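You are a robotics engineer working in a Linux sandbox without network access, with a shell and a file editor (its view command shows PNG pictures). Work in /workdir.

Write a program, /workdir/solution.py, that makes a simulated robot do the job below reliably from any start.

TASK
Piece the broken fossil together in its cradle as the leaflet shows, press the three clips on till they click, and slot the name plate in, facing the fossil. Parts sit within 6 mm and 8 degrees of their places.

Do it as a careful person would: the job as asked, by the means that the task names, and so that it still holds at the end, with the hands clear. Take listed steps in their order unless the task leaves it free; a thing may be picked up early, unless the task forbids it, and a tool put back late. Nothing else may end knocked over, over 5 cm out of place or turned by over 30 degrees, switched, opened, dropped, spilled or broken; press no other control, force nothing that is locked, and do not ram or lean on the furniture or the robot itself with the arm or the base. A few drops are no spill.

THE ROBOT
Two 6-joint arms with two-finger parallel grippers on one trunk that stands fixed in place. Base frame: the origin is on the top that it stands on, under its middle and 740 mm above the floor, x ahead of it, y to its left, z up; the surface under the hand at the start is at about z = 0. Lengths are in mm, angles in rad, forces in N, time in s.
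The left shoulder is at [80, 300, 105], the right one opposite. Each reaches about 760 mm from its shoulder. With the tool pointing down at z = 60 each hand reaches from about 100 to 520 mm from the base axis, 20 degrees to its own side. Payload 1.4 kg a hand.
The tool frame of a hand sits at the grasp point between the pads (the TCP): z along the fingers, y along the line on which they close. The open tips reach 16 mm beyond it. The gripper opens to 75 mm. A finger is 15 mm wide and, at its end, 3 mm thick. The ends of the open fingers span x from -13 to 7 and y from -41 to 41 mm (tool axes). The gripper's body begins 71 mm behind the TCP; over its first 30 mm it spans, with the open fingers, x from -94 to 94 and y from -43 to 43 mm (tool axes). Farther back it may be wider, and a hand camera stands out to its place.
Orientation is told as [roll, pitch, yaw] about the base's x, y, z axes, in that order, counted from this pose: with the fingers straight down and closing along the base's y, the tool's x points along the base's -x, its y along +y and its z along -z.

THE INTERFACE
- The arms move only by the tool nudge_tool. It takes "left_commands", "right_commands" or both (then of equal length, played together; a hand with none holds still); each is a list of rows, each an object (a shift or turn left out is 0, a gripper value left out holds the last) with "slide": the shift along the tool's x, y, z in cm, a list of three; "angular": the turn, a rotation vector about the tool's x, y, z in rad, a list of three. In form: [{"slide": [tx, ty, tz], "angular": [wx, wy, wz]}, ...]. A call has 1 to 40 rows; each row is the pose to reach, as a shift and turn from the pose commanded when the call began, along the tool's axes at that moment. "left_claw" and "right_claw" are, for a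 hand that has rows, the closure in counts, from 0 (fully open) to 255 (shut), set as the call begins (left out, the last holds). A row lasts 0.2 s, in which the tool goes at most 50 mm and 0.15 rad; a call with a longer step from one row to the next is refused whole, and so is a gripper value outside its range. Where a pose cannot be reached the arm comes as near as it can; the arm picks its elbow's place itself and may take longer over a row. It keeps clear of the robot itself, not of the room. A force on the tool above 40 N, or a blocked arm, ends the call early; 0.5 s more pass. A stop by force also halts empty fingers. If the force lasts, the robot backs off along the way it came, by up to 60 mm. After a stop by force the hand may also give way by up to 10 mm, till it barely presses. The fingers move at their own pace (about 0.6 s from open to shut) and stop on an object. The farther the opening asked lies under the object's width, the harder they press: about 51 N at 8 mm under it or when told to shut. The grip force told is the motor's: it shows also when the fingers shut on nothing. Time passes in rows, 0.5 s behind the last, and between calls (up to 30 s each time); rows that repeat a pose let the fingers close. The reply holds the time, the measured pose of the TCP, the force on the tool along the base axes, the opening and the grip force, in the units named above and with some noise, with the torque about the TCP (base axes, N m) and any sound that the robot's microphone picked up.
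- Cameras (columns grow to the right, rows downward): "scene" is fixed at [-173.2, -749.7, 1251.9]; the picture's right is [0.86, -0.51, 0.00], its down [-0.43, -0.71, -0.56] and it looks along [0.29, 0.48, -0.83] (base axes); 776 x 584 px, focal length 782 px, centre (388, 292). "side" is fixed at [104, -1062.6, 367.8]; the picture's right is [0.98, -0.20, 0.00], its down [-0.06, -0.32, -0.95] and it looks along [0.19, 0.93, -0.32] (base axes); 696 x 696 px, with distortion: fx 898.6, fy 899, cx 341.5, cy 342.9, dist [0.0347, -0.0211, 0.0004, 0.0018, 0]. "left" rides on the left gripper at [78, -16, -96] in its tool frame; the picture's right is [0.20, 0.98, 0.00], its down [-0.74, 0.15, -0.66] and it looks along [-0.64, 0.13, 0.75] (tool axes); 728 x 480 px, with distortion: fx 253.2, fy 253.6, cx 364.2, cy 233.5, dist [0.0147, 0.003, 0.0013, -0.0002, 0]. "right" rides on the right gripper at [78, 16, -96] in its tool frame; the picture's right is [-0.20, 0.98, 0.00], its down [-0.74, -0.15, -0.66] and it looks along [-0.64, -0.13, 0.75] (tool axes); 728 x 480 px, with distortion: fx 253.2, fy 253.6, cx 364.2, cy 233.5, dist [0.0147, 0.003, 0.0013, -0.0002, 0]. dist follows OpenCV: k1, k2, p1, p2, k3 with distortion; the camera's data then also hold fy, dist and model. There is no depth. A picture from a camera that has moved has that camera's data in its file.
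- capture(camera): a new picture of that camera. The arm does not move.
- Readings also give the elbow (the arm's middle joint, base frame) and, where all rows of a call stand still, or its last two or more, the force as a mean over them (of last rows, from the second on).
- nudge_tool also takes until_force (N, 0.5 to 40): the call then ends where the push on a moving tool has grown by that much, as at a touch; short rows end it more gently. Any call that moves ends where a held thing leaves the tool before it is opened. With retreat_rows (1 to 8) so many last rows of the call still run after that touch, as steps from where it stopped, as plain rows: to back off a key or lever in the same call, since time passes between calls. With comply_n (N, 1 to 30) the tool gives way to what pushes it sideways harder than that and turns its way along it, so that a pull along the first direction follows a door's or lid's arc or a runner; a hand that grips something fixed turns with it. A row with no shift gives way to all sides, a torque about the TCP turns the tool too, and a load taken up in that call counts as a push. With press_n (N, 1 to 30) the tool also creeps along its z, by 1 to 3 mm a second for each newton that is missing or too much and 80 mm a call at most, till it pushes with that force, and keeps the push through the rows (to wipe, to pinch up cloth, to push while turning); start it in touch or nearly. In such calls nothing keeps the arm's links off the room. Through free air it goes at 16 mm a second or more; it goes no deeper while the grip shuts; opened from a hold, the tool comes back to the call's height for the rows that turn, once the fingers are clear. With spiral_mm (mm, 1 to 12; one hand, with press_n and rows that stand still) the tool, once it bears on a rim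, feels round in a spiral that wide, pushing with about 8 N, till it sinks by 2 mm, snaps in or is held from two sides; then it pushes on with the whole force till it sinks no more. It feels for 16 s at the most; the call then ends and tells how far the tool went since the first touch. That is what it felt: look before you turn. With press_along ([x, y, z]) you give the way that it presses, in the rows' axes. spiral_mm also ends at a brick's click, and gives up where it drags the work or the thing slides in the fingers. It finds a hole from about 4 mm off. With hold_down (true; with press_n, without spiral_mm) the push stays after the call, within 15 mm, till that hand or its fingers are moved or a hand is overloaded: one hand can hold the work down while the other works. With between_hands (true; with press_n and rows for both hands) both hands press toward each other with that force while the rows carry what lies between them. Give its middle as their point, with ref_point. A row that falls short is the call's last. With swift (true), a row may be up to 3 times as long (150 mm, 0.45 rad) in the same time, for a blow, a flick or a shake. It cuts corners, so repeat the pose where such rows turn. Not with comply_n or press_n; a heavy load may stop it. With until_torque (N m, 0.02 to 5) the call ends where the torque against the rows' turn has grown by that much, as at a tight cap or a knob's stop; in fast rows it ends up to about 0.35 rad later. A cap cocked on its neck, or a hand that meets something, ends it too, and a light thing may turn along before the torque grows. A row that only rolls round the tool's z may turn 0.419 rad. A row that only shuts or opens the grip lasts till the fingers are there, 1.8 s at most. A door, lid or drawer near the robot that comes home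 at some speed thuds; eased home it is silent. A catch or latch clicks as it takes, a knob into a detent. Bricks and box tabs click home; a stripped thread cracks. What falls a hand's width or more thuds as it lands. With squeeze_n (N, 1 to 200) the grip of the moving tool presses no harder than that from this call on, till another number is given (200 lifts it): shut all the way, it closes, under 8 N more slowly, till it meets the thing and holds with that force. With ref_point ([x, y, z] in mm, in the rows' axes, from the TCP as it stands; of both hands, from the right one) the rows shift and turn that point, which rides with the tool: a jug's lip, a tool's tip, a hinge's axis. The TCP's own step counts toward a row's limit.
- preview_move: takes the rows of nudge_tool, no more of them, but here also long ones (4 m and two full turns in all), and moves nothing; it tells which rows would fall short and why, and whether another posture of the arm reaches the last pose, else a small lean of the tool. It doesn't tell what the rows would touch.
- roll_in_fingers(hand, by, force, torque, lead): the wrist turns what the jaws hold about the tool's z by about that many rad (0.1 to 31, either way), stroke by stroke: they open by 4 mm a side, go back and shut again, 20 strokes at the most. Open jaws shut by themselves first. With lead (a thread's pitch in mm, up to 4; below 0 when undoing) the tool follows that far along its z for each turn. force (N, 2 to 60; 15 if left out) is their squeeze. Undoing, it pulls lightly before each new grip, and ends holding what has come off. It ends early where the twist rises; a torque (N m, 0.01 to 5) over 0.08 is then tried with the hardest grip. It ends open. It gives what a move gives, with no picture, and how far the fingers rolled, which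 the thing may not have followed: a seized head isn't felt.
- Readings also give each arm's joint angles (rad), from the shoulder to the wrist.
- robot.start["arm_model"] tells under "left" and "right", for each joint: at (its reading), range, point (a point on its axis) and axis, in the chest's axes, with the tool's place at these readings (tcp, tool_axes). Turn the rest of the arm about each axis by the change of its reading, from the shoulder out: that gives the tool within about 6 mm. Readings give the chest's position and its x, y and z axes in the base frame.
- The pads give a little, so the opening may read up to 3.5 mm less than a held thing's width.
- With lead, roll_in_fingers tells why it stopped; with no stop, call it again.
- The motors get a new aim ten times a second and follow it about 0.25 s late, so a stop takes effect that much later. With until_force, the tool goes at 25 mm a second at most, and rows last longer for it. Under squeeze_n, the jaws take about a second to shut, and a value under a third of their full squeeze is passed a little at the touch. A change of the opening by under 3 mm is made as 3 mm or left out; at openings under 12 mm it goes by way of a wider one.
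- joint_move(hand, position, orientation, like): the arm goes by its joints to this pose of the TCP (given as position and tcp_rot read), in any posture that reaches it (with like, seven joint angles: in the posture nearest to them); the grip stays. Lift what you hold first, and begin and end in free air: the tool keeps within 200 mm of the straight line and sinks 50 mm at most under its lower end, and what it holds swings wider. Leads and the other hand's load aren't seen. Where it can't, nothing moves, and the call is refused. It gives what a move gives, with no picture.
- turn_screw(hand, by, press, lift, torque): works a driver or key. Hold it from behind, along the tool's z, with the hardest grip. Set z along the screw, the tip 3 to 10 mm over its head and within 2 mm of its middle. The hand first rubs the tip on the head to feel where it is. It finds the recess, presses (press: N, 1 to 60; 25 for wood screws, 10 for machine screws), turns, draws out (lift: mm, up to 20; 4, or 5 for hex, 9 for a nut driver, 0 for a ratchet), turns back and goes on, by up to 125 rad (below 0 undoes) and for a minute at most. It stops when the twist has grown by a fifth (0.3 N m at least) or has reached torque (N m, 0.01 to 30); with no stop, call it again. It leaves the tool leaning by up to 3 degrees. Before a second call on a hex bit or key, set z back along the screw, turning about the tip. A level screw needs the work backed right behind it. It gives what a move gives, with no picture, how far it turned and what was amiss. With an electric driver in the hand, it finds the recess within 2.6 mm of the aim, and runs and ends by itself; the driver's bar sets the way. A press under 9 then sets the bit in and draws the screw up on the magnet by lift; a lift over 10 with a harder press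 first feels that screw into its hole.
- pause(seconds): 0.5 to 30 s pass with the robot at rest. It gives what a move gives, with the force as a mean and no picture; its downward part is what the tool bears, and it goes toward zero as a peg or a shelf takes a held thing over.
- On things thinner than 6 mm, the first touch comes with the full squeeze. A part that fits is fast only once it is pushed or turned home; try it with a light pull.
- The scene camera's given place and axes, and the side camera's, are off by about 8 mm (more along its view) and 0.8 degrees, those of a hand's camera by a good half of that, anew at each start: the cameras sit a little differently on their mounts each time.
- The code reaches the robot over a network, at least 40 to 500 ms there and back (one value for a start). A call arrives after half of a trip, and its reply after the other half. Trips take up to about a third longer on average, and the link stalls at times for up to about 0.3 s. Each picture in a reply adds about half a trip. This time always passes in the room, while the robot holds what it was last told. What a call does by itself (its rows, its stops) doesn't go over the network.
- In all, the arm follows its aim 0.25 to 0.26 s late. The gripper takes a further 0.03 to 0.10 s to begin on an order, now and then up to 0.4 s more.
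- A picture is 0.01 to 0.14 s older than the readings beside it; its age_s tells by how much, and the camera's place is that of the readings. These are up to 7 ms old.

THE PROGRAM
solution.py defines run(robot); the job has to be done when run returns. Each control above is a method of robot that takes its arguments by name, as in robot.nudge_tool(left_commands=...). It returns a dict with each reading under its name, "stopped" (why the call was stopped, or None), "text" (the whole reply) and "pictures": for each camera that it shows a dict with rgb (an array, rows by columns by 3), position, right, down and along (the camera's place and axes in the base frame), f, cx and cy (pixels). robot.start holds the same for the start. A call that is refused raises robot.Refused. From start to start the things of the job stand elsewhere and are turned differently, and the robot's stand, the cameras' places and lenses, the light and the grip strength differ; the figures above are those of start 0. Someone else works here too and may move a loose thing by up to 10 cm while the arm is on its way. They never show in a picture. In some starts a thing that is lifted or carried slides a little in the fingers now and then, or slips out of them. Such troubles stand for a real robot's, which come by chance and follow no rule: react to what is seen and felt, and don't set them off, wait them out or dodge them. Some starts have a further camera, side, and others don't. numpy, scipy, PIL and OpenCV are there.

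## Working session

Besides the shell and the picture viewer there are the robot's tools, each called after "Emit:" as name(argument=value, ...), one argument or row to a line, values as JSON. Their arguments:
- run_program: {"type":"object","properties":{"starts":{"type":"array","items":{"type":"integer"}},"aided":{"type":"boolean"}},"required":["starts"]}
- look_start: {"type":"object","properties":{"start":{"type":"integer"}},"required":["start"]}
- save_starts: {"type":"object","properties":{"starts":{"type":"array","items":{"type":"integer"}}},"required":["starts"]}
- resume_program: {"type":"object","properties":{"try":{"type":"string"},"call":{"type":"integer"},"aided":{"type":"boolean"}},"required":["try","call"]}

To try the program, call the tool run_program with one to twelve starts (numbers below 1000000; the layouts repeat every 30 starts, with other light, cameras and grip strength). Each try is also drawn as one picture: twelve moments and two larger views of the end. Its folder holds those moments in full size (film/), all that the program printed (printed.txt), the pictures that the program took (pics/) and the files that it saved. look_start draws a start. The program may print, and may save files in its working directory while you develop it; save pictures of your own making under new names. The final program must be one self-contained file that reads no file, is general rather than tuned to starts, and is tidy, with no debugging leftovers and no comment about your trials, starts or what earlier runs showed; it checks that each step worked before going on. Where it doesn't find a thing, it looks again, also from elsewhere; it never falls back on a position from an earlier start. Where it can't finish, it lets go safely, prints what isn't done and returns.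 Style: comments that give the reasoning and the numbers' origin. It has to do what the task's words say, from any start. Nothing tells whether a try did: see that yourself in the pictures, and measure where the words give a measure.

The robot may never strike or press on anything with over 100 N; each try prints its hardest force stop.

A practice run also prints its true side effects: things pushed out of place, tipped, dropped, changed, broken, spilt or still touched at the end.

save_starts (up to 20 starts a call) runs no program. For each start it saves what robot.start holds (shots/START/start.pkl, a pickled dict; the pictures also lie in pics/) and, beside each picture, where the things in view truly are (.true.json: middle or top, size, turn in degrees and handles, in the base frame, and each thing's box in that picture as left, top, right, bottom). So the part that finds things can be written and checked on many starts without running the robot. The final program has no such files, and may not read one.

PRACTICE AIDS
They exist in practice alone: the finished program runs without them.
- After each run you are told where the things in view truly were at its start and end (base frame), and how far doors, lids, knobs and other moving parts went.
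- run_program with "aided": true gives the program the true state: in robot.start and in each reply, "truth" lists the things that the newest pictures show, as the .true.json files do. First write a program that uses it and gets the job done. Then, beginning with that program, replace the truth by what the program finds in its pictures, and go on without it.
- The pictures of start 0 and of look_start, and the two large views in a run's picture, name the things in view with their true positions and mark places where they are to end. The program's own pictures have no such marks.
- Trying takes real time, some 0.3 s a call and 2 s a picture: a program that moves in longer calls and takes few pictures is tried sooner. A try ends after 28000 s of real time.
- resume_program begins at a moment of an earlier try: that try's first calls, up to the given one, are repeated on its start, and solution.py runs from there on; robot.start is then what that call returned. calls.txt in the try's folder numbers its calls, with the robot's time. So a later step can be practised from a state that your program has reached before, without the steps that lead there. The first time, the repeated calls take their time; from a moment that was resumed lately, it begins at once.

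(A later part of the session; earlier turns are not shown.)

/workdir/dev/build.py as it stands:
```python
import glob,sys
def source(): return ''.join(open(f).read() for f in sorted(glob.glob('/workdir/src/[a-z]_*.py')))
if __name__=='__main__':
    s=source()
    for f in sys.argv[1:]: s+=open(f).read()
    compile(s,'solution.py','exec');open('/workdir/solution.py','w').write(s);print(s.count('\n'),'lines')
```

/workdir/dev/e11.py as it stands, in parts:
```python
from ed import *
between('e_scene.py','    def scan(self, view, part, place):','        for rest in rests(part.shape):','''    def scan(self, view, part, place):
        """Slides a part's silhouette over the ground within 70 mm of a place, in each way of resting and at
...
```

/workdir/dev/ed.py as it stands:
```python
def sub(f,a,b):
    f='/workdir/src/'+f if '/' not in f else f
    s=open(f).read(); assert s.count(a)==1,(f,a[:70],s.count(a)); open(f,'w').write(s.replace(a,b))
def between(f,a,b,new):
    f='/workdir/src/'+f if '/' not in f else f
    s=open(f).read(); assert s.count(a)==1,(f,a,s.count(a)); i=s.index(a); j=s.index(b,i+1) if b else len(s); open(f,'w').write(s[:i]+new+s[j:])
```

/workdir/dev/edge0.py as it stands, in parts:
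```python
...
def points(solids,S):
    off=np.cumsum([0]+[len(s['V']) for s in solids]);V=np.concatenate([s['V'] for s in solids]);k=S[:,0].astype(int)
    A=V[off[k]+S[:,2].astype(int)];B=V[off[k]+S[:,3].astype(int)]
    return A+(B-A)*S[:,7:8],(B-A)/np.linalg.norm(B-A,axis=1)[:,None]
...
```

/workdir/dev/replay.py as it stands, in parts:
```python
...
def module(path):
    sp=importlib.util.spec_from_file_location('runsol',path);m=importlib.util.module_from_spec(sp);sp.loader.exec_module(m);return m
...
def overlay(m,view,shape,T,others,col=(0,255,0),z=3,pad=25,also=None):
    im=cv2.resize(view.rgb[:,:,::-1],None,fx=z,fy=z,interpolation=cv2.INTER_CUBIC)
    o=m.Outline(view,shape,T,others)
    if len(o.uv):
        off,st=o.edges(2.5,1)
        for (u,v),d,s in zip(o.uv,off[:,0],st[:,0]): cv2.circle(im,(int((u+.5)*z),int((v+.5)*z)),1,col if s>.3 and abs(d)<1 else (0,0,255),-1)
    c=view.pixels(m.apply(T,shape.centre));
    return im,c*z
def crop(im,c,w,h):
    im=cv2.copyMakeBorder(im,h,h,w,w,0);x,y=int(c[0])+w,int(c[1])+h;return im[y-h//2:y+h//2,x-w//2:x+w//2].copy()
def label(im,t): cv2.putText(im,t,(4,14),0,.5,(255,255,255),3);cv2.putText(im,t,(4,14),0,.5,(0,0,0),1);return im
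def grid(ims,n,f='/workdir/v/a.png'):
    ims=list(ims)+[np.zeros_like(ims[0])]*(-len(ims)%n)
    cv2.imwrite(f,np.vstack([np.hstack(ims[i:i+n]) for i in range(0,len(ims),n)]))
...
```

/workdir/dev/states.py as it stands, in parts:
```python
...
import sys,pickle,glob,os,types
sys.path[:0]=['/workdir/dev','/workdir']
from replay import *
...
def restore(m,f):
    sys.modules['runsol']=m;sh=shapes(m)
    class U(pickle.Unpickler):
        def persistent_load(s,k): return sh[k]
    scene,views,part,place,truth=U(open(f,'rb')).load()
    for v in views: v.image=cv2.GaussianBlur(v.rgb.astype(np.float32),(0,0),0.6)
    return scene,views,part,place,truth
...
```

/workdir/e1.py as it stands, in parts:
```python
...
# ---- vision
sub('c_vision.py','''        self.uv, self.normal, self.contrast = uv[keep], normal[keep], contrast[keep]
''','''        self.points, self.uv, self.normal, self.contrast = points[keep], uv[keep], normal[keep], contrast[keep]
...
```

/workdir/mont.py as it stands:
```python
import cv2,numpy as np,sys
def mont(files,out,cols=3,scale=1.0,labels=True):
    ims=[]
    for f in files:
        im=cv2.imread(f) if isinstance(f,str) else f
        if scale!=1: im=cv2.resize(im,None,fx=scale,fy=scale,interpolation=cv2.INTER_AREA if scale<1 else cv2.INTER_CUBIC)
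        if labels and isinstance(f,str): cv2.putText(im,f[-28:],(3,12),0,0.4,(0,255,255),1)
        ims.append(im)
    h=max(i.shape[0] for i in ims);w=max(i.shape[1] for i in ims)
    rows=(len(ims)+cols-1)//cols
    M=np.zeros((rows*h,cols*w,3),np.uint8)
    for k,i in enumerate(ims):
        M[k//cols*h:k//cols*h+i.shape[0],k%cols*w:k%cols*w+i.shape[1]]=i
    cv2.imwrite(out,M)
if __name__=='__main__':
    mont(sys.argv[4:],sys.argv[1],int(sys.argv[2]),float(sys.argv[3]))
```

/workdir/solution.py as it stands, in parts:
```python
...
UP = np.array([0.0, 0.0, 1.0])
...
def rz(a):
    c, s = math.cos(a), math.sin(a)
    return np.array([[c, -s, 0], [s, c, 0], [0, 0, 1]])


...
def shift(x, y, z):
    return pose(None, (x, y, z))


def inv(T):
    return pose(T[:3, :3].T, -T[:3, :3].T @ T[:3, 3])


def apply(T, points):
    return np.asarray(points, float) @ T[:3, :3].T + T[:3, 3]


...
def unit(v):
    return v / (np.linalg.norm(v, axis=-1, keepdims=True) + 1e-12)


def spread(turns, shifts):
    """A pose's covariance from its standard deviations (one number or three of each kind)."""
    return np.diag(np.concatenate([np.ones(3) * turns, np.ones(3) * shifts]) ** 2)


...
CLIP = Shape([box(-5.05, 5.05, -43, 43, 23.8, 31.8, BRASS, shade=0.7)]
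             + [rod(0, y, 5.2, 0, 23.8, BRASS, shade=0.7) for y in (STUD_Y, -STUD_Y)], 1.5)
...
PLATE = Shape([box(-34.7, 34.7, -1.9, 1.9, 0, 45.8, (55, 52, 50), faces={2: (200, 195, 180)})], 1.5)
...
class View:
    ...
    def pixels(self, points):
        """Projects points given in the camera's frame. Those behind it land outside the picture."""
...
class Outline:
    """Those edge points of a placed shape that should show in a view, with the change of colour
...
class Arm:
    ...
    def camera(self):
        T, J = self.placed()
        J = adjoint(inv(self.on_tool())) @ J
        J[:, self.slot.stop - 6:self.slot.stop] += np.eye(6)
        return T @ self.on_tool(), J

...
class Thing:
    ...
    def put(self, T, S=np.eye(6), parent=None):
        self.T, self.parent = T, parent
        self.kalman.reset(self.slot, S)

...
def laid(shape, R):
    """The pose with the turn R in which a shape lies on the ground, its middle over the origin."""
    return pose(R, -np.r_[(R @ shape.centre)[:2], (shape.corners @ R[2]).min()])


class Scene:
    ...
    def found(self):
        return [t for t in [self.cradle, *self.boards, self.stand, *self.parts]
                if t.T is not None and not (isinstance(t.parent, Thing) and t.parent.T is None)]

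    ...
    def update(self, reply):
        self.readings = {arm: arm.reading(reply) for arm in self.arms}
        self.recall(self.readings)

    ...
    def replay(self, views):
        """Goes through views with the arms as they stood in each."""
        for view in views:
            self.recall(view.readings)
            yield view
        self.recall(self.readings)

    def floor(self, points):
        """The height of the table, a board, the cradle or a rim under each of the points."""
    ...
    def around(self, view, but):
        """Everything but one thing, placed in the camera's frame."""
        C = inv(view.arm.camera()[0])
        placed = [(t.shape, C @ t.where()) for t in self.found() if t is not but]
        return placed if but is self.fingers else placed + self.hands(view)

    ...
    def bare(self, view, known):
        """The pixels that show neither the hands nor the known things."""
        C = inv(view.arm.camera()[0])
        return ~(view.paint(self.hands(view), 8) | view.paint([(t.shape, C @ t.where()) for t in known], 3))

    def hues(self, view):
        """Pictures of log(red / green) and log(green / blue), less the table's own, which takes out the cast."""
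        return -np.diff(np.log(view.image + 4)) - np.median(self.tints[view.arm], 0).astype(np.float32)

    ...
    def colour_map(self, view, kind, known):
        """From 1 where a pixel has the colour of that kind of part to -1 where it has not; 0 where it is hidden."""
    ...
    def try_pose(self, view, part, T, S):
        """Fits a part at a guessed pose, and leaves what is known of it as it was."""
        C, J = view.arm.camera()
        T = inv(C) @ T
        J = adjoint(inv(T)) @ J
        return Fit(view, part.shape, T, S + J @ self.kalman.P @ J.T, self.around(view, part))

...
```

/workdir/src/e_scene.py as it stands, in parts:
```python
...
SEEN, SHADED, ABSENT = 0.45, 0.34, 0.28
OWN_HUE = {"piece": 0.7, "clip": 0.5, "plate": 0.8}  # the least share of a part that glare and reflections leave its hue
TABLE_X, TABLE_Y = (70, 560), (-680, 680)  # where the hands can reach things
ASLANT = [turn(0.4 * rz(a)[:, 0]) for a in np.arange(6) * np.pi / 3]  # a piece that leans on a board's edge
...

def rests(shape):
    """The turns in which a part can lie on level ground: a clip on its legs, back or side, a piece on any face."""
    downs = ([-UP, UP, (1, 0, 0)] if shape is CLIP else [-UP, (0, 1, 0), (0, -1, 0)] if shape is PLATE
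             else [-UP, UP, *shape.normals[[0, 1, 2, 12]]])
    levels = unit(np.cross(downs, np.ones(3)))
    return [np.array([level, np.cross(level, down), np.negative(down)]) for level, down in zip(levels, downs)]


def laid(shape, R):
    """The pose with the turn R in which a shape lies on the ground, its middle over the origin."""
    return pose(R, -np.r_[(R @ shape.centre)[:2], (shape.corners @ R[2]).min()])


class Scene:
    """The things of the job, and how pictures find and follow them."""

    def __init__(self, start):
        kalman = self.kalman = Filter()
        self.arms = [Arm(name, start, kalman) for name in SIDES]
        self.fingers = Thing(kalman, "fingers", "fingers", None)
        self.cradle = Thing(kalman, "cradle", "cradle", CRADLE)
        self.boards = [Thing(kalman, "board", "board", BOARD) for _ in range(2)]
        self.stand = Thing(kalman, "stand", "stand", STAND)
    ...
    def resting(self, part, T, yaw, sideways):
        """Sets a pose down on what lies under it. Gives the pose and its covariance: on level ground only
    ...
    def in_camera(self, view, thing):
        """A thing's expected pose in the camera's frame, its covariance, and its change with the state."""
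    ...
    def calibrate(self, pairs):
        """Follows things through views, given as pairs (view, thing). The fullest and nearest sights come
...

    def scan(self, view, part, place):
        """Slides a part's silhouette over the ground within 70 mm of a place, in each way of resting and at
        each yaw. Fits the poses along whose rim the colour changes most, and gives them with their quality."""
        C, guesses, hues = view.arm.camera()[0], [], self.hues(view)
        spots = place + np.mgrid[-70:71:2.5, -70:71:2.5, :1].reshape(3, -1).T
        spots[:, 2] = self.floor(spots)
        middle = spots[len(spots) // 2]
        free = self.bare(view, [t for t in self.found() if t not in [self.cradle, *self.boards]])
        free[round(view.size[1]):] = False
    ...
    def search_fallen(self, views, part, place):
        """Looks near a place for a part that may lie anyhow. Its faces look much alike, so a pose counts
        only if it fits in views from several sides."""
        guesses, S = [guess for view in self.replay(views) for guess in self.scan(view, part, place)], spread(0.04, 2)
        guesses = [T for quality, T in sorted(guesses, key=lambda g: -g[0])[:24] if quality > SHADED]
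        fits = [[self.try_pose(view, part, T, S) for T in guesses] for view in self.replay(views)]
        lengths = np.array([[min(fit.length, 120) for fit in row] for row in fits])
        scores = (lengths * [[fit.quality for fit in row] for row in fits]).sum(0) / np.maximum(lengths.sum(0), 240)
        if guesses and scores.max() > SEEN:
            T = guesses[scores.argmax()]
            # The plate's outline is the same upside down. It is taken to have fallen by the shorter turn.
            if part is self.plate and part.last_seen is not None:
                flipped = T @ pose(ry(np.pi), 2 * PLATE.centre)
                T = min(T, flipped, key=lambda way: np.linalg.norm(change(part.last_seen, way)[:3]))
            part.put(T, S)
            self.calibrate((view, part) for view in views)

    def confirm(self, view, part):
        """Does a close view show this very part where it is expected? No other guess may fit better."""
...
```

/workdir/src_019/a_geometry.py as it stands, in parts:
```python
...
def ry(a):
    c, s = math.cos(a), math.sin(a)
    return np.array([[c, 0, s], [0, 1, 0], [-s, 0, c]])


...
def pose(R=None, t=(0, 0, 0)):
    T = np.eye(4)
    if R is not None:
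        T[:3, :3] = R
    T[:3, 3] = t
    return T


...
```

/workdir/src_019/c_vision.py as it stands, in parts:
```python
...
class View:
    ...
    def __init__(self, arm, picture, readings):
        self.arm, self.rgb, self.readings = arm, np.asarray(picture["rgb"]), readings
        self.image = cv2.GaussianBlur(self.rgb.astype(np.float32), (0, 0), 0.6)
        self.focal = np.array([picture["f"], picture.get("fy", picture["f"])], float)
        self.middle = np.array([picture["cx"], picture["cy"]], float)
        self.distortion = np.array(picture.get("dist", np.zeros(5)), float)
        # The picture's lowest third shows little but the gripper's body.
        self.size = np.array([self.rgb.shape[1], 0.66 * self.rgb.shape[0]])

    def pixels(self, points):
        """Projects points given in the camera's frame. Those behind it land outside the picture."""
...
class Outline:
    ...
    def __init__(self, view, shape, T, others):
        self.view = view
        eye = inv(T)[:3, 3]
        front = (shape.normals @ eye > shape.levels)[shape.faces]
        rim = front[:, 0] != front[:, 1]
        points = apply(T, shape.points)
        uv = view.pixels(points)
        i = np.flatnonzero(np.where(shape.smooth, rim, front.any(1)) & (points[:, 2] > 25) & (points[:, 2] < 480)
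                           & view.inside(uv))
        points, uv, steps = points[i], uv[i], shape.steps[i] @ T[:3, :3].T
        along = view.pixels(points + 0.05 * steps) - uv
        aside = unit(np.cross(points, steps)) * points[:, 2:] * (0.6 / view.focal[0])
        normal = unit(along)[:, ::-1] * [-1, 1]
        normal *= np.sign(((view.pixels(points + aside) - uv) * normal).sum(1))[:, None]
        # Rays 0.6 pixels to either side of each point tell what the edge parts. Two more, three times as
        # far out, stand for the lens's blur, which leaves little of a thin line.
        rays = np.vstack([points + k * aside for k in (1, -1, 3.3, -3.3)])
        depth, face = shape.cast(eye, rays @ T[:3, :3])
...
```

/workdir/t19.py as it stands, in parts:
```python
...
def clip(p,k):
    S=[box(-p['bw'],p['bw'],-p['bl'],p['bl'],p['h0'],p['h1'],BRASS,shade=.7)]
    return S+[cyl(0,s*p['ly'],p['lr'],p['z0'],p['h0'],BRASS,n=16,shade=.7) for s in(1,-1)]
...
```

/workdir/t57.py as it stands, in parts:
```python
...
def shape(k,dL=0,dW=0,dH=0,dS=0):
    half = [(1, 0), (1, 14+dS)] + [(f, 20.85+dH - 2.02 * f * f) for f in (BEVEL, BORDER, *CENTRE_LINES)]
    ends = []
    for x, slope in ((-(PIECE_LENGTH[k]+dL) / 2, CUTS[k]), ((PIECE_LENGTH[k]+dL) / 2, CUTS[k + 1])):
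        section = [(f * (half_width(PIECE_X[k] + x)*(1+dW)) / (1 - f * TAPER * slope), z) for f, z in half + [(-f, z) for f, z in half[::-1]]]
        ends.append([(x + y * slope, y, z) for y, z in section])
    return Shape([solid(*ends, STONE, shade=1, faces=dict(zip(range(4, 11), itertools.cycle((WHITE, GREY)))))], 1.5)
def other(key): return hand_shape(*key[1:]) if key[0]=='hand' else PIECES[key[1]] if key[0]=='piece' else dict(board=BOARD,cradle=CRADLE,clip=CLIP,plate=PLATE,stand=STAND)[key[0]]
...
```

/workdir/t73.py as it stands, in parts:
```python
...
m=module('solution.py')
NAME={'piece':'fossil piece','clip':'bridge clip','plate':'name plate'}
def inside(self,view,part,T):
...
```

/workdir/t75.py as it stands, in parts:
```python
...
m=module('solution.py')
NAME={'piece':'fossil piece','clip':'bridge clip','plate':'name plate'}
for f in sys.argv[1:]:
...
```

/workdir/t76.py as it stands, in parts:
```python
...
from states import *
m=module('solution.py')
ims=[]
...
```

View /workdir/v/a.png

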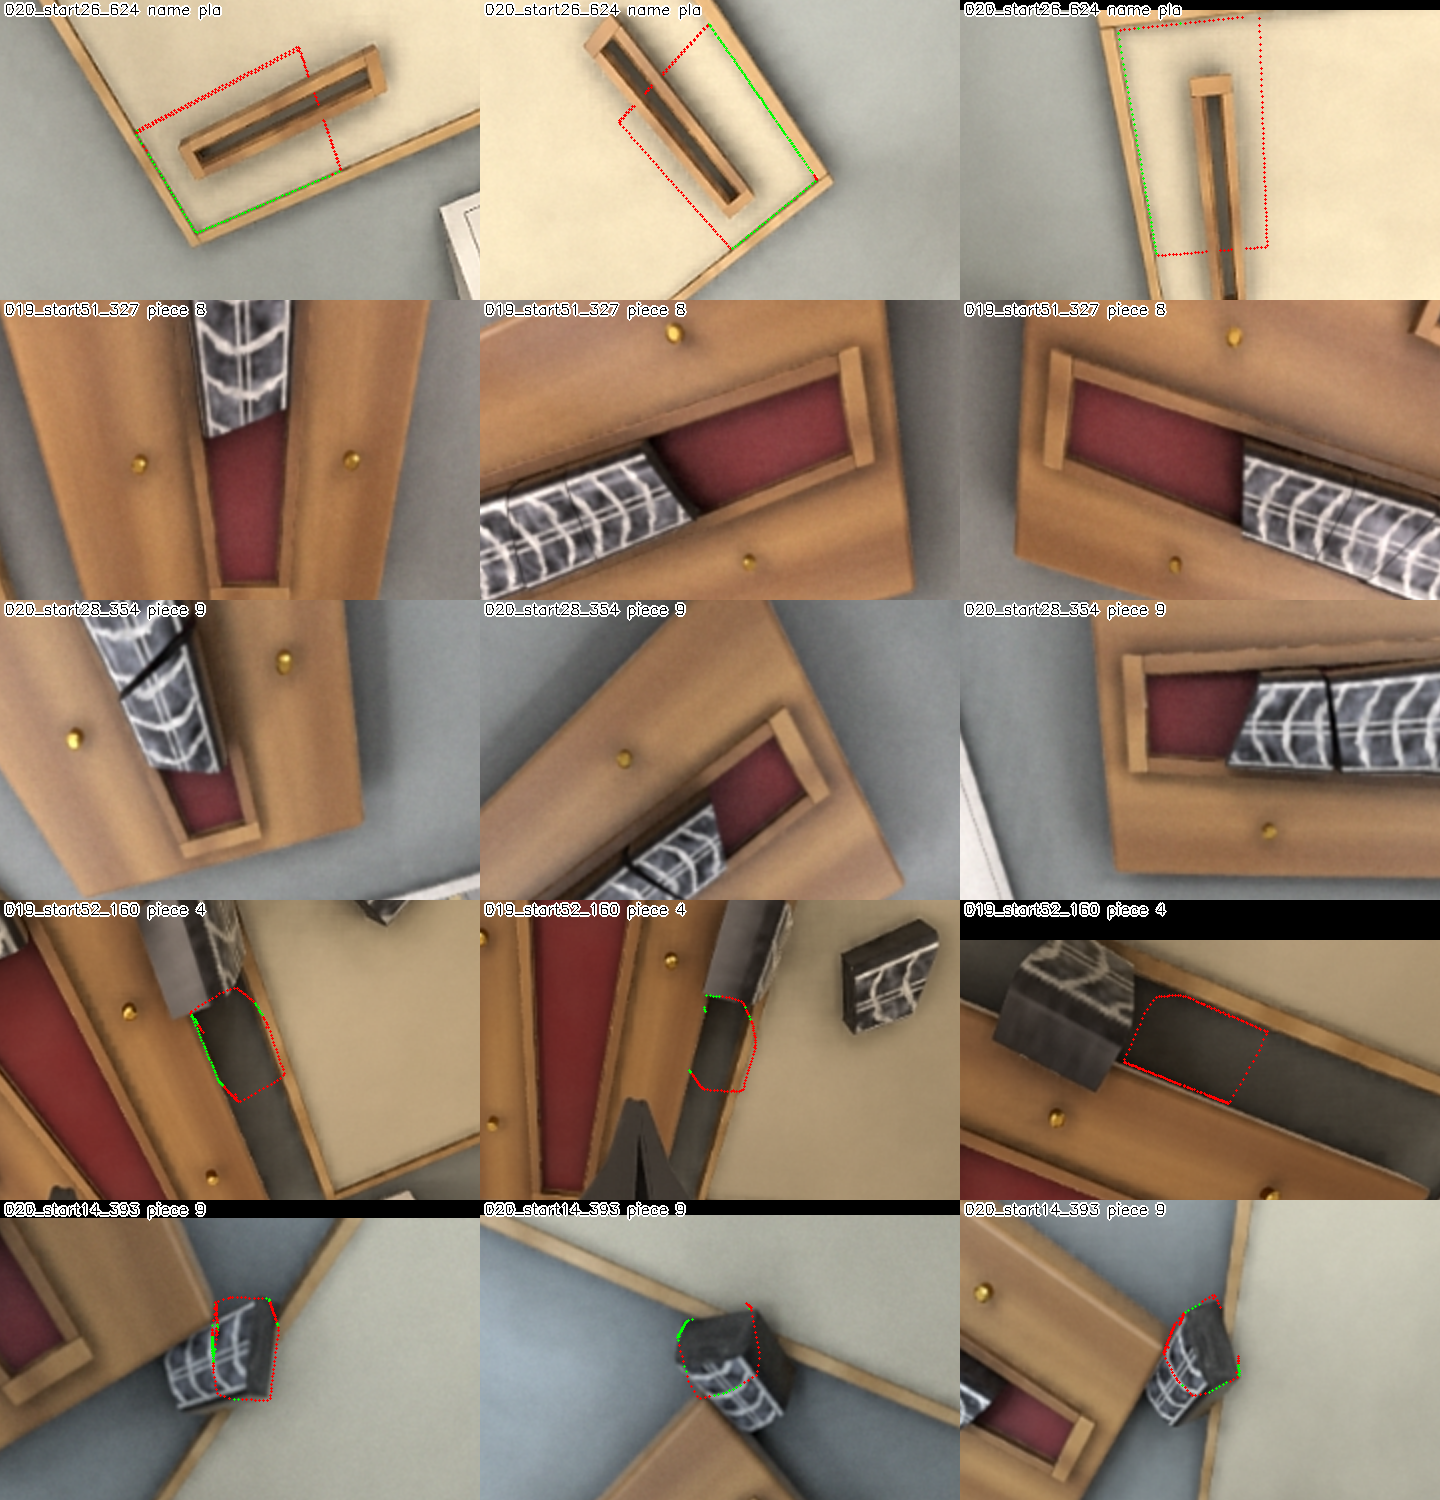

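```bash
cd /workdir && cat src/a_geometry.py | sed -n 1,95p
```

```text
"""Mounts the broken fossil in its cradle: nine pieces, three clips and the name plate.

The trough, the studs and the slot leave about 1 mm of play, while the arms' readings are off by
several degrees. So the hand cameras do the measuring: models of the things are fitted to the edges
in their pictures, and one Kalman filter keeps the things' poses together with each arm's errors.
A small planner chooses arm and grip. Where one grip cannot bring a part home, the part is set down
and taken anew, or passed to the other hand.

Lengths are in mm and angles in rad. Poses are 4x4 matrices; a small change of a pose is a 6-vector
(turn, shift) in that pose's own axes.
"""
import collections
import contextlib
import functools
import itertools
import math

import cv2
import numpy as np
from scipy.linalg import block_diag
from scipy.optimize import linear_sum_assignment

# ------------------------------------------------------------------------------------- geometry

DOWN = np.diag([-1.0, 1.0, -1.0])  # the tool's axes at roll = pitch = yaw = 0
UP = np.array([0.0, 0.0, 1.0])


def rx(a):
    c, s = math.cos(a), math.sin(a)
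    return np.array([[1, 0, 0], [0, c, -s], [0, s, c]])


def ry(a):
    c, s = math.cos(a), math.sin(a)
    return np.array([[c, 0, s], [0, 1, 0], [-s, 0, c]])


def rz(a):
    c, s = math.cos(a), math.sin(a)
    return np.array([[c, -s, 0], [s, c, 0], [0, 0, 1]])


def pose(R=None, t=(0, 0, 0)):
    T = np.eye(4)
    if R is not None:
        T[:3, :3] = R
    T[:3, 3] = t
    return T


def shift(x, y, z):
    return pose(None, (x, y, z))


def inv(T):
    return pose(T[:3, :3].T, -T[:3, :3].T @ T[:3, 3])


def apply(T, points):
    return np.asarray(points, float) @ T[:3, :3].T + T[:3, 3]


def turn(v):
    return cv2.Rodrigues(np.array(v, float))[0]


def turn_vector(R):
    return cv2.Rodrigues(np.ascontiguousarray(R))[0].ravel()


def delta(x):
    return pose(turn(x[:3]), x[3:6])


def change(A, B):
    """The 6-vector x for which A @ delta(x) = B."""
    D = inv(A) @ B
    return np.concatenate([turn_vector(D[:3, :3]), D[:3, 3]])


def adjoint(T):
    """Carries a small change from the axes of T into those of its parent."""
    x, y, z = T[:3, 3]
    A = np.zeros((6, 6))
    A[:3, :3] = A[3:, 3:] = T[:3, :3]
    A[3:, :3] = np.array([[0, -z, y], [z, 0, -x], [-y, x, 0]]) @ T[:3, :3]
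    return A


def unit(v):
    return v / (np.linalg.norm(v, axis=-1, keepdims=True) + 1e-12)


def spread(turns, shifts):
```

```bash
cd /workdir && cat > t77.py <<'EOF'
"""Experiment: multi-view scan over all turns."""
import sys,glob,pickle,time
sys.path[:0]=['/workdir/dev','/workdir']
from states import *
m=module('solution.py')
globals().update({k:v for k,v in vars(m).items() if not k.startswith('__') and k not in('grid',)})
def downs(n):
    z=(np.arange(n)+.5)*2/n-1;a=2.4*np.arange(n)
    return np.c_[np.sqrt(1-z*z)*np.cos(a),np.sqrt(1-z*z)*np.sin(a),z]
def turns_for(ds):
    levels=unit(np.cross(ds,np.ones(3)))
    return [np.array([l,np.cross(l,d),-d]) for l,d in zip(levels,ds)]
def slanted(self,views,part,place):
    spots=place+np.mgrid[-70:71:3,-70:71:3,:1].reshape(3,-1).T
    spots[:,2]=self.floor(spots)
    known=[t for t in self.found() if t not in [self.cradle,*self.boards]]
    data=[];dark=0
    for view in self.replay(views):
        C=view.arm.camera()[0];hues=self.hues(view)
        free=self.bare(view,known);free[round(view.size[1]):]=False
        own=hues.sum(2)<.4
        picture=np.dstack([np.log(cv2.GaussianBlur(view.image,(0,0),1.2)+10),free,free*(.5+.5*own)]).astype(np.float32)
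        data.append((view,C,picture))
        cm=cv2.GaussianBlur(self.colour_map(view,'piece',known).astype(np.float32),(0,0),6)
        uv=view.pixels(apply(inv(C),spots*[1,1,0]+(0,0,22)+spots*[0,0,.5])).astype(np.float32)
        dark=dark+cv2.remap(cm,uv[None],None,cv2.INTER_LINEAR)[0]
    spots=spots[np.argsort(-dark)[:300]]*[1,1,0]
    ground=self.floor(place+np.mgrid[-110:111:1,-110:111:1,:1].reshape(3,-1).T).reshape(221,221)
    best=[]
    skin=part.shape.skin[::2]
    for rest in turns_for(downs(60)):
        row=[]
        for yaw in np.radians(np.arange(0,360,18)):
            T=laid(part.shape,rz(yaw)@rest)
            pts=apply(T,skin)
            ij=(spots[:,None,:2]+pts[:,:2]-place[:2]+110.5).astype(int)
            at=spots+np.outer((ground[ij[...,0],ij[...,1]]-pts[:,2]).max(1),UP)
            middle=at.mean(0);scores=0
            for view,C,picture in data:
                outline=Outline(view,part.shape,inv(C)@shift(*middle)@T,[])
                rim=np.flatnonzero(outline.outward);rim=rim[::1+len(rim)//30]
                if len(rim)>10:
                    uv=view.pixels(outline.points[rim]+((at-middle)@C[:3,:3])[:,None])
                    outer,inner=(cv2.remap(picture,(uv+s*outline.normal[rim]*outline.outward[rim,None]).astype(np.float32),None,cv2.INTER_LINEAR) for s in(4,-4))
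                    step=np.tanh(1.5*np.linalg.norm((outer-inner)[...,:3],axis=2))
                    scores=scores+(step*outer[...,3]*inner[...,4])@outline.weight[rim]/outline.weight[rim].sum()
            if np.ndim(scores): row.append((scores.max(),shift(*at[scores.argmax()])@T))
        best+=sorted(row,key=lambda g:-g[0])[:3]
    return sorted(best,key=lambda g:-g[0])
def score(self,views,part,T,S):
    fits=[self.try_pose(v,part,T,S) for v in self.replay(views)]
    L=np.array([min(f.length,120) for f in fits])
    return (L*[f.quality for f in fits]).sum()/max(L.sum(),240)
ims=[]
for f in sys.argv[2:]:
    self,views,part,place,truth=restore(m,'states/'+f+'.pkl')
    tr=[t for t in truth if t['name']=='fossil piece'];P=np.array([t['centre'] for t in tr])
    t0=time.process_time()
    best=slanted(self,views,part,place)[:60];t1=time.process_time()
    res=[]
    for s0,T in best:
        for k,view in enumerate(self.replay(views)):
            T=view.arm.camera()[0]@self.try_pose(view,part,T,spread(0.15,3) if k==0 else spread(0.08,2)).T
        res.append((score(self,views,part,T,spread(.04,2)),s0,T,len(res)))
    res.sort(key=lambda r:-r[0])
    print(f,'cpu %.0f %.0f'%(t1-t0,time.process_time()-t1))
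    for s,s0,T,k in res[:3]:
        d=np.linalg.norm(P-apply(T,part.shape.centre),axis=1)
        print('   %.2f scan %.2f rank %d off %.0f tilt %.0f true %d'%(s,s0,k,d.min(),np.degrees(np.arccos(T[2,2].clip(-1,1))),tr[d.argmin()]['tilt']),flush=True)
    T=res[0][2]
    for v in self.replay((views*3)[:3]):
        fit=self.try_pose(v,part,T,spread(.04,2))
        im,c=overlay(m,v,part.shape,fit.T,self.around(v,part),z=2)
        ims.append(label(crop(im,c,240,220),f[4:]+' %.2f'%fit.quality))
grid(ims,6,sys.argv[1])
EOF
export OMP_NUM_THREADS=1; (python t77.py v/a.png 019_start52_160 019_start52_186 020_start14_393 020_start14_460 > o1.txt 2>&1 &  python t77.py v/b.png 020_start29_268 020_start50_133 017_start24_156 019_start48_153 > o2.txt 2>&1; wait); cat o1.txt o2.txt; python -c "
import cv2,numpy as np
cv2.imwrite('v/a.png',np.vstack([cv2.imread('v/a.png'),cv2.imread('v/b.png')]))"
```

```text
019_start52_160 cpu 9 8
   0.58 scan 1.72 rank 22 off 36 tilt 87 true 64
   0.55 scan 1.76 rank 10 off 34 tilt 92 true 64
   0.54 scan 1.61 rank 55 off 35 tilt 93 true 64
019_start52_186 cpu 8 8
   0.72 scan 1.63 rank 48 off 25 tilt 91 true 64
   0.70 scan 1.76 rank 27 off 32 tilt 86 true 64
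   0.67 scan 1.92 rank 8 off 27 tilt 95 true 64
020_start14_393 cpu 7 8
   0.66 scan 2.15 rank 3 off 13 tilt 39 true 37
   0.66 scan 2.02 rank 7 off 13 tilt 39 true 37
   0.66 scan 1.94 rank 25 off 13 tilt 39 true 37
020_start14_460 cpu 7 9
   0.67 scan 1.99 rank 19 off 12 tilt 39 true 37
   0.67 scan 2.10 rank 6 off 12 tilt 39 true 37
   0.66 scan 2.36 rank 0 off 12 tilt 39 true 37
020_start29_268 cpu 9 8
   0.66 scan 1.85 rank 24 off 6 tilt 145 true 143
   0.63 scan 1.79 rank 47 off 10 tilt 145 true 143
   0.59 scan 1.86 rank 21 off 5 tilt 157 true 143
020_start50_133 cpu 8 10
   0.81 scan 2.00 rank 7 off 1 tilt 151 true 150
   0.81 scan 2.00 rank 6 off 1 tilt 151 true 150
   0.81 scan 1.88 rank 22 off 2 tilt 152 true 150
017_start24_156 cpu 8 8
   0.44 scan 1.98 rank 3 off 15 tilt 86 true 90
   0.44 scan 1.80 rank 39 off 19 tilt 90 true 90
   0.44 scan 1.86 rank 22 off 10 tilt 96 true 90
019_start48_153 cpu 9 7
   0.39 scan 1.56 rank 52 off 9 tilt 87 true 90
   0.39 scan 1.63 rank 13 off 17 tilt 148 true 90
   0.38 scan 1.58 rank 33 off 34 tilt 106 true 90
```

View /workdir/v/a.png

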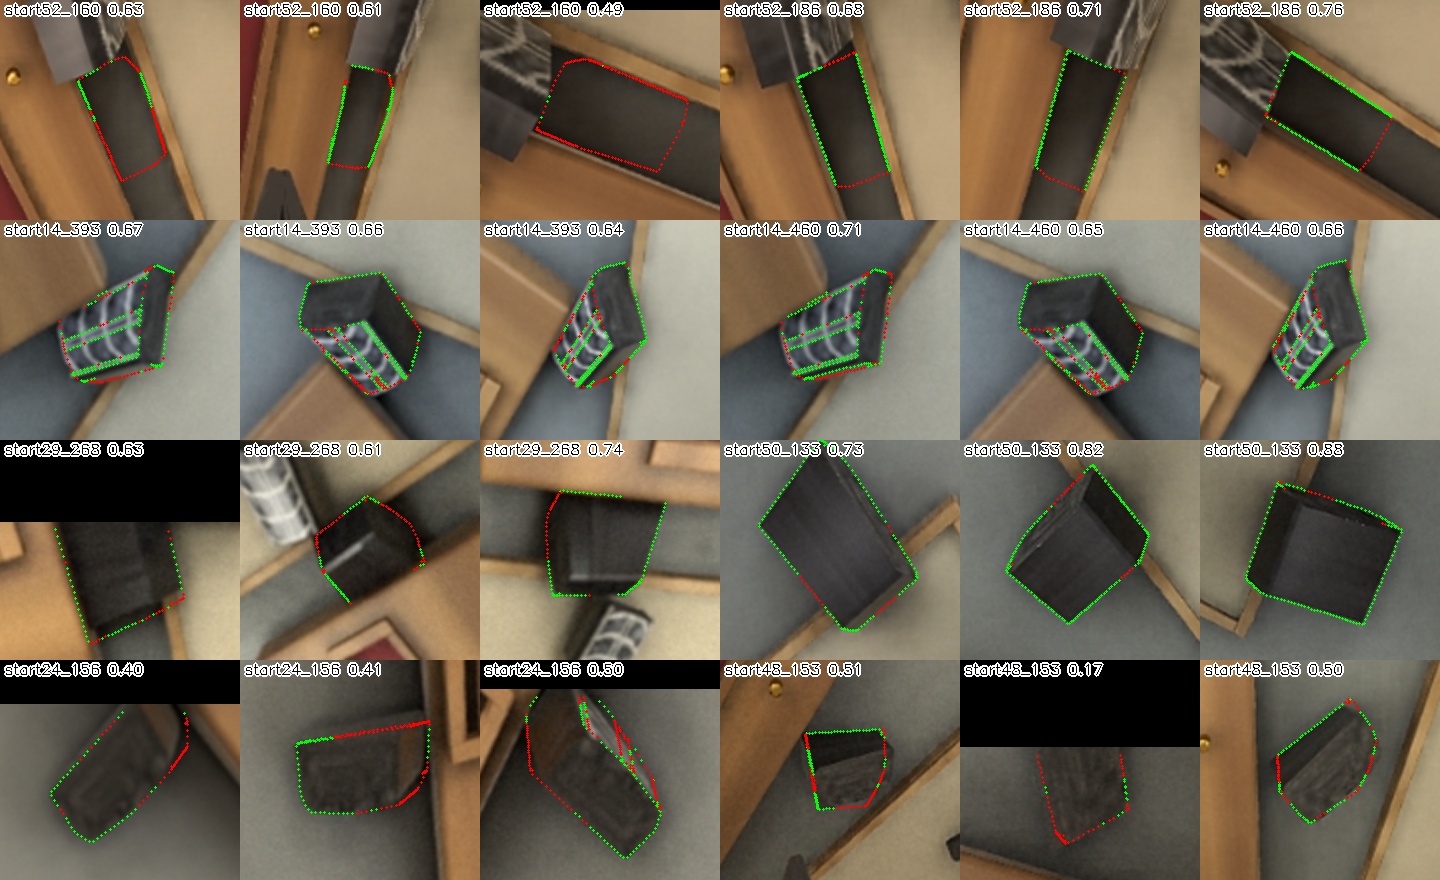

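```bash
cd /workdir && cp -r src src_020 && cat > dev/e12.py <<'EOF'
from ed import *
sub('a_geometry.py','import contextlib\n','import contextlib\nimport copy\n')
sub('c_vision.py','''0.66 * self.rgb.shape[0]])
''','''0.66 * self.rgb.shape[0]])
        self.usable = np.ones(self.rgb.shape[:2], bool)  # the pixels at which an outline counts
''')
sub('c_vision.py','''        points, uv, steps = points[i], uv[i]''','''        i = i[view.usable[tuple(uv[i].astype(int).T[::-1])]]
        points, uv, steps = points[i], uv[i]''')
between('e_scene.py','def rests(shape):','def laid(shape, R):','''def facing(downs):
    """For each direction, a turn that makes it point down."""
    levels = unit(np.cross(downs, np.ones(3)))
    return [np.array([level, np.cross(level, down), np.negative(down)]) for level, down in zip(levels, downs)]


def rests(shape):
    """The turns in which a part can lie on level ground: a clip on its legs, back or side, a piece on any face."""
    return facing([-UP, UP, (1, 0, 0)] if shape is CLIP else [-UP, (0, 1, 0), (0, -1, 0)] if shape is PLATE
                  else [-UP, UP, *shape.normals[[0, 1, 2, 12]]])


# Wedged against a rim or the cradle it can lie anyhow: 60 turns, spread evenly by the golden angle.
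WEDGED = facing([rz(2.4 * k) @ ry(math.asin((k - 29.5) / 30))[:, 0] for k in range(60)])


''')
between('e_scene.py','    def scan(self, view, part, place):','            # The plate\'s outline is the same upside down.','''    def news(self, view):
        """A view without what known things explain. Else the edges of cradle and boards add up to any outline."""
        grounds, fresh = [t for t in [self.cradle, *self.boards] if t.T is not None], copy.copy(view)
        usable = self.bare(view, [t for t in self.found() if t not in grounds]).astype(np.uint8)
        usable[round(view.size[1]):] = 0
        for ground in grounds:
            outline = Outline(view, ground.shape, self.in_camera(view, ground)[0], [])
            along = 3 * outline.normal[:, ::-1] * [-1, 1]
            cv2.polylines(usable, np.stack([outline.uv - along, outline.uv + along], 1).round().astype(np.int32), False, 0, 5)
        fresh.usable = usable > 0
        return fresh

    def scan(self, views, part, spots, turns, yaws):
        """Slides a part's silhouette over spots on the ground, in each turn and at each yaw. Gives the poses along
        whose rim the colour changes most in all views together, the best first, and each spot's best score."""
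        sights, guesses, best = [], [], np.zeros(len(spots))
        for view in self.replay(views):
            usable, hues = self.news(view).usable, self.hues(view)
            own = hues[..., 1] - hues[..., 0] > 0.14 if part.kind == "clip" else hues.sum(2) < 0.4  # brass, or grey
            picture = np.dstack([np.log(cv2.GaussianBlur(view.image, (0, 0), 1.2) + 10), usable, usable * (0.5 + 0.5 * own)])
            sights.append((view, view.arm.camera()[0], picture.astype(np.float32)))
        corner = spots.min(0) - 60
        ground = self.floor(corner + np.mgrid[:262, :262, :1].reshape(3, -1).T).reshape(262, 262)
        for R in turns:
            found = []
            for yaw in np.arange(yaws) * 2 * np.pi / yaws:
                T = laid(part.shape, rz(yaw) @ R)
                skin = apply(T, part.shape.skin[::3])
                rows, columns = ((spots - corner)[:, None, :2] + skin[:, :2]).astype(int).T
                rise = (ground[rows, columns] - skin[:, 2:]).max(0)  # till it touches
                at = np.c_[spots[:, :2], rise if turns is WEDGED else self.floor(spots)]
                scores = sum(rim_contrast(*sight, part.shape, T, at) for sight in sights)
                found.append((scores.max(), shift(*at[scores.argmax()]) @ T))
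                best = np.maximum(best, scores)
            guesses += sorted(found, key=lambda g: -g[0])[:yaws // 4]
        return [T for _, T in sorted(guesses, key=lambda g: -g[0])[:48]], best

    def judge(self, views, part, T, S):
        """Fits a guessed pose to one view after the other. Gives how well the result fits them all, and the pose."""
        for view in self.replay(views):
            T, S = view.arm.camera()[0] @ self.try_pose(view, part, T, S).T, S / 2 + spread(0.03, 1)
        fits = [self.try_pose(view, part, T, spread(0.04, 2)) for view in self.replay(views)]
        lengths = np.array([min(fit.length, 120) for fit in fits])
        return lengths @ [fit.quality for fit in fits] / max(lengths.sum(), 240), T

    def search_fallen(self, views, part, place):
        """Looks within 70 mm of a place for a part that may lie anyhow. Its faces look much alike, so a pose
        counts only if it fits in views from several sides."""
        spots = place + np.mgrid[-70:71:2.5, -70:71:2.5, :1].reshape(3, -1).T
        fresh = [self.news(view) for view in self.replay(views)]
        guesses, promise = self.scan(views, part, spots, rests(part.shape), 30)
        tries = [self.judge(fresh, part, *self.resting(part, T, 0.1, 2.5)) for T in guesses]
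        if max(score for score, _ in tries) < 0.75:
            guesses, _ = self.scan(views, part, spots[np.argsort(-promise)[:400]], WEDGED, 20)
            tries += [self.judge(fresh, part, T, spread(0.15, 3)) for T in guesses]
        score, T = max(tries, key=lambda t: t[0])
        self.debug = score, [t[0] for t in tries].index(score), len(tries), T
        if score > SEEN:
''')
sub('e_scene.py','''            part.put(T, S)
            self.calibrate((view, part) for view in views)

    def confirm''','''            part.put(T, spread(0.04, 2))
            self.calibrate((view, part) for view in views)

    def confirm''')
sub('e_scene.py','''OWN_HUE = {"piece": 0.7, "clip": 0.5, "plate": 0.8}  # the least share of a part that glare and reflections leave its hue
''','')
sub('e_scene.py','''class Scene:
''','''def rim_contrast(view, C, picture, shape, T, shifts):
    """How much a picture changes across a shape's rim, for each shift of its pose T. The picture holds three
    colours, and the weights of a pixel outside the rim and inside it."""
    middle = shifts.mean(0)
    outline = Outline(view, shape, inv(C) @ shift(*middle) @ T, [])
    rim = np.flatnonzero(outline.outward)
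    rim = rim[::1 + len(rim) // 40]
    if len(rim) < 10:
        return np.zeros(len(shifts))
    uv = view.pixels(outline.points[rim] + ((shifts - middle) @ C[:3, :3])[:, None])
    outer, inner = (cv2.remap(picture, (uv + s * outline.normal[rim] * outline.outward[rim, None]).astype(np.float32),
                              None, cv2.INTER_LINEAR) for s in (3.5, -3.5))
    step = np.tanh(1.5 * np.linalg.norm((outer - inner)[..., :3], axis=2))
    return (step * outer[..., 3] * inner[..., 4]) @ outline.weight[rim] / outline.weight[rim].sum()


class Scene:
''')
EOF
cd dev && python e12.py; cd .. && python dev/build.py && sed -i 's/    for v in views: v.image=cv2.GaussianBlur(v.rgb.astype(np.float32),(0,0),0.6)/    for v in views: v.image=cv2.GaussianBlur(v.rgb.astype(np.float32),(0,0),0.6);v.usable=np.ones(v.rgb.shape[:2],bool)/' dev/states.py && cat > t75.py <<'EOF'
"""Runs search_fallen on dumped states under the present code."""
import sys,glob,pickle,time
sys.path[:0]=['/workdir/dev','/workdir']
from states import *
m=module('solution.py')
NAME={'piece':'fossil piece','clip':'bridge clip','plate':'name plate'}
for f in sys.argv[1:]:
    self,views,part,place,truth=restore(m,f)
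    tr=[t for t in truth if t['name']==NAME[part.kind]]
    P=np.array([t['centre'] for t in tr]).reshape(-1,3)
    t0=time.process_time()
    self.search_fallen(views,part,place)
    score,rank,n,T=self.debug
    near=np.linalg.norm((P-place)[:,:2],axis=1).min() if len(tr) else 999
    d=np.linalg.norm(P-m.apply(T,part.shape.centre),axis=1)
    print('%-18s %-5s %.2f #%2d/%d off %3.0f tilt %3.0f true %3.0f (nearest %d) cpu %d'%(f[7:-4],part.kind,score,rank,n,d.min() if len(tr) else 999,np.degrees(np.arccos(T[2,2].clip(-1,1))),tr[d.argmin()]['tilt'] if len(tr) else -1,near,time.process_time()-t0),'none' if part.T is None else '<<<' if not len(tr) or d.min()>15 else '',flush=True)
    ims=[]
    for v in self.replay((views*3)[:3]):
        w=self.news(v);part.T=None
        fit=self.try_pose(w,part,T,m.spread(.04,2))
        im,c=overlay(m,w,part.shape,fit.T,self.around(v,part),z=2)
        ims.append(label(crop(im,c,240,220),f[11:-4]+' %.2f'%fit.quality))
    cv2.imwrite('fallen/'+f[7:-4]+'.png',np.hstack(ims))
EOF
ls states/{019_start52_160,019_start52_186,020_start14_393,020_start29_268,017_start24_156,019_start48_153,020_start26_624,020_start26_519,019_start55_412,020_start28_354}.pkl | OMP_NUM_THREADS=1 timeout 570 xargs -P2 -n5 python t75.py 2>&1 | sort
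```

```text
2229 lines
017_start24_156    piece 0.44 #10/90 off  14 tilt  86 true  90 (nearest 48) cpu 32 none
019_start48_153    piece 0.48 #15/90 off   6 tilt  93 true  90 (nearest 60) cpu 31 
019_start52_160    piece 0.47 #19/90 off  14 tilt  95 true  64 (nearest 42) cpu 31 
019_start52_186    piece 0.57 #72/90 off   8 tilt  66 true  64 (nearest 29) cpu 35 
019_start55_412    clip  0.72 #23/69 off   4 tilt  35 true  34 (nearest 14) cpu 29 
020_start14_393    piece 0.67 #57/90 off  13 tilt  39 true  37 (nearest 15) cpu 28 
020_start26_519    plate 0.35 # 9/69 off 185 tilt  89 true  90 (nearest 178) cpu 25 none
020_start26_624    plate 0.59 #34/69 off 279 tilt  88 true  90 (nearest 361) cpu 25 <<<
020_start28_354    piece 0.27 #33/90 off 102 tilt 179 true   0 (nearest 24) cpu 32 none
020_start29_268    piece 0.45 #56/90 off  11 tilt  73 true 143 (nearest 48) cpu 31 none
```

```bash
cd /workdir && cat > g.py <<'EOF'
import sys;sys.path[:0]=['/workdir/dev','/workdir']
from replay import *
grid([cv2.imread('fallen/%s.png'%n) for n in sys.argv[1:]],2)
EOF
python g.py 019_start52_160 019_start52_186 020_start14_393 020_start29_268 017_start24_156 019_start48_153 020_start26_624 020_start26_519 019_start55_412 020_start28_354
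```

```text
(no output)
```

View /workdir/v/a.png

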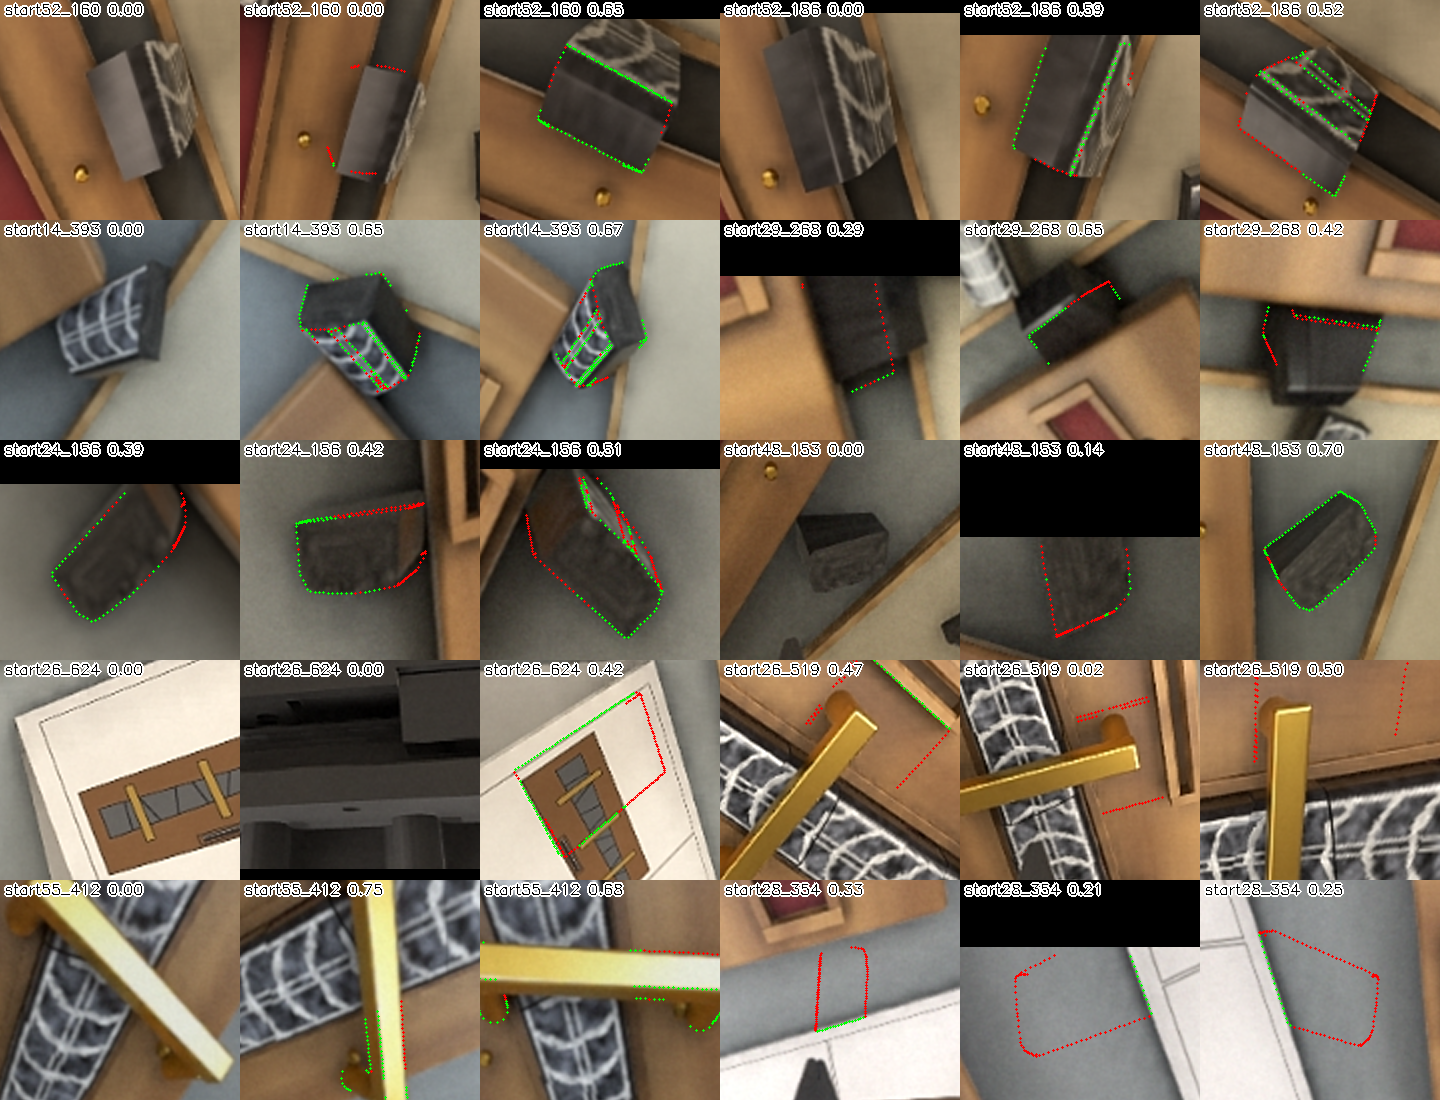

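```bash
cd /workdir && cat > dev/e13.py <<'EOF'
from ed import *
sub('e_scene.py','''                rise = (ground[rows, columns] - skin[:, 2:]).max(0)  # till it touches
                at = np.c_[spots[:, :2], rise if turns is WEDGED else self.floor(spots)]
''','''                at = np.c_[spots[:, :2], (ground[rows, columns] - skin[:, 2:]).max(0)]  # so high that it just touches
''')
between('e_scene.py','    def judge(self, views','        lengths = np.array([min(fit','''    def judge(self, views, fresh, part, T, S):
        """Fits a guessed pose to one view after the other. Gives how well the result fits their news, and the pose."""
        for view in self.replay(views):
            T, S = view.arm.camera()[0] @ self.try_pose(view, part, T, S).T, S / 2 + spread(0.03, 1)
        fits = [self.try_pose(view, part, T, spread(0.04, 2)) for view in self.replay(fresh)]
''')
sub('e_scene.py','self.judge(fresh, part, *self','self.judge(views, fresh, part, *self')
sub('e_scene.py','self.judge(fresh, part, T,','self.judge(views, fresh, part, T,')
EOF
cd dev && python e13.py; cd .. && python dev/build.py && sed -i 's/w=self.news(v);part.T=None/part.T=None;w=self.news(v)/' t75.py && (ls states/*.pkl | OMP_NUM_THREADS=1 xargs -P2 -n4 python t75.py > o75.txt 2>&1; sort o75.txt)
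```

```text
2228 lines
Still running in the background as job /tmp/bash_jobs.1000/98ee8f7f538e (pid 10440).
```

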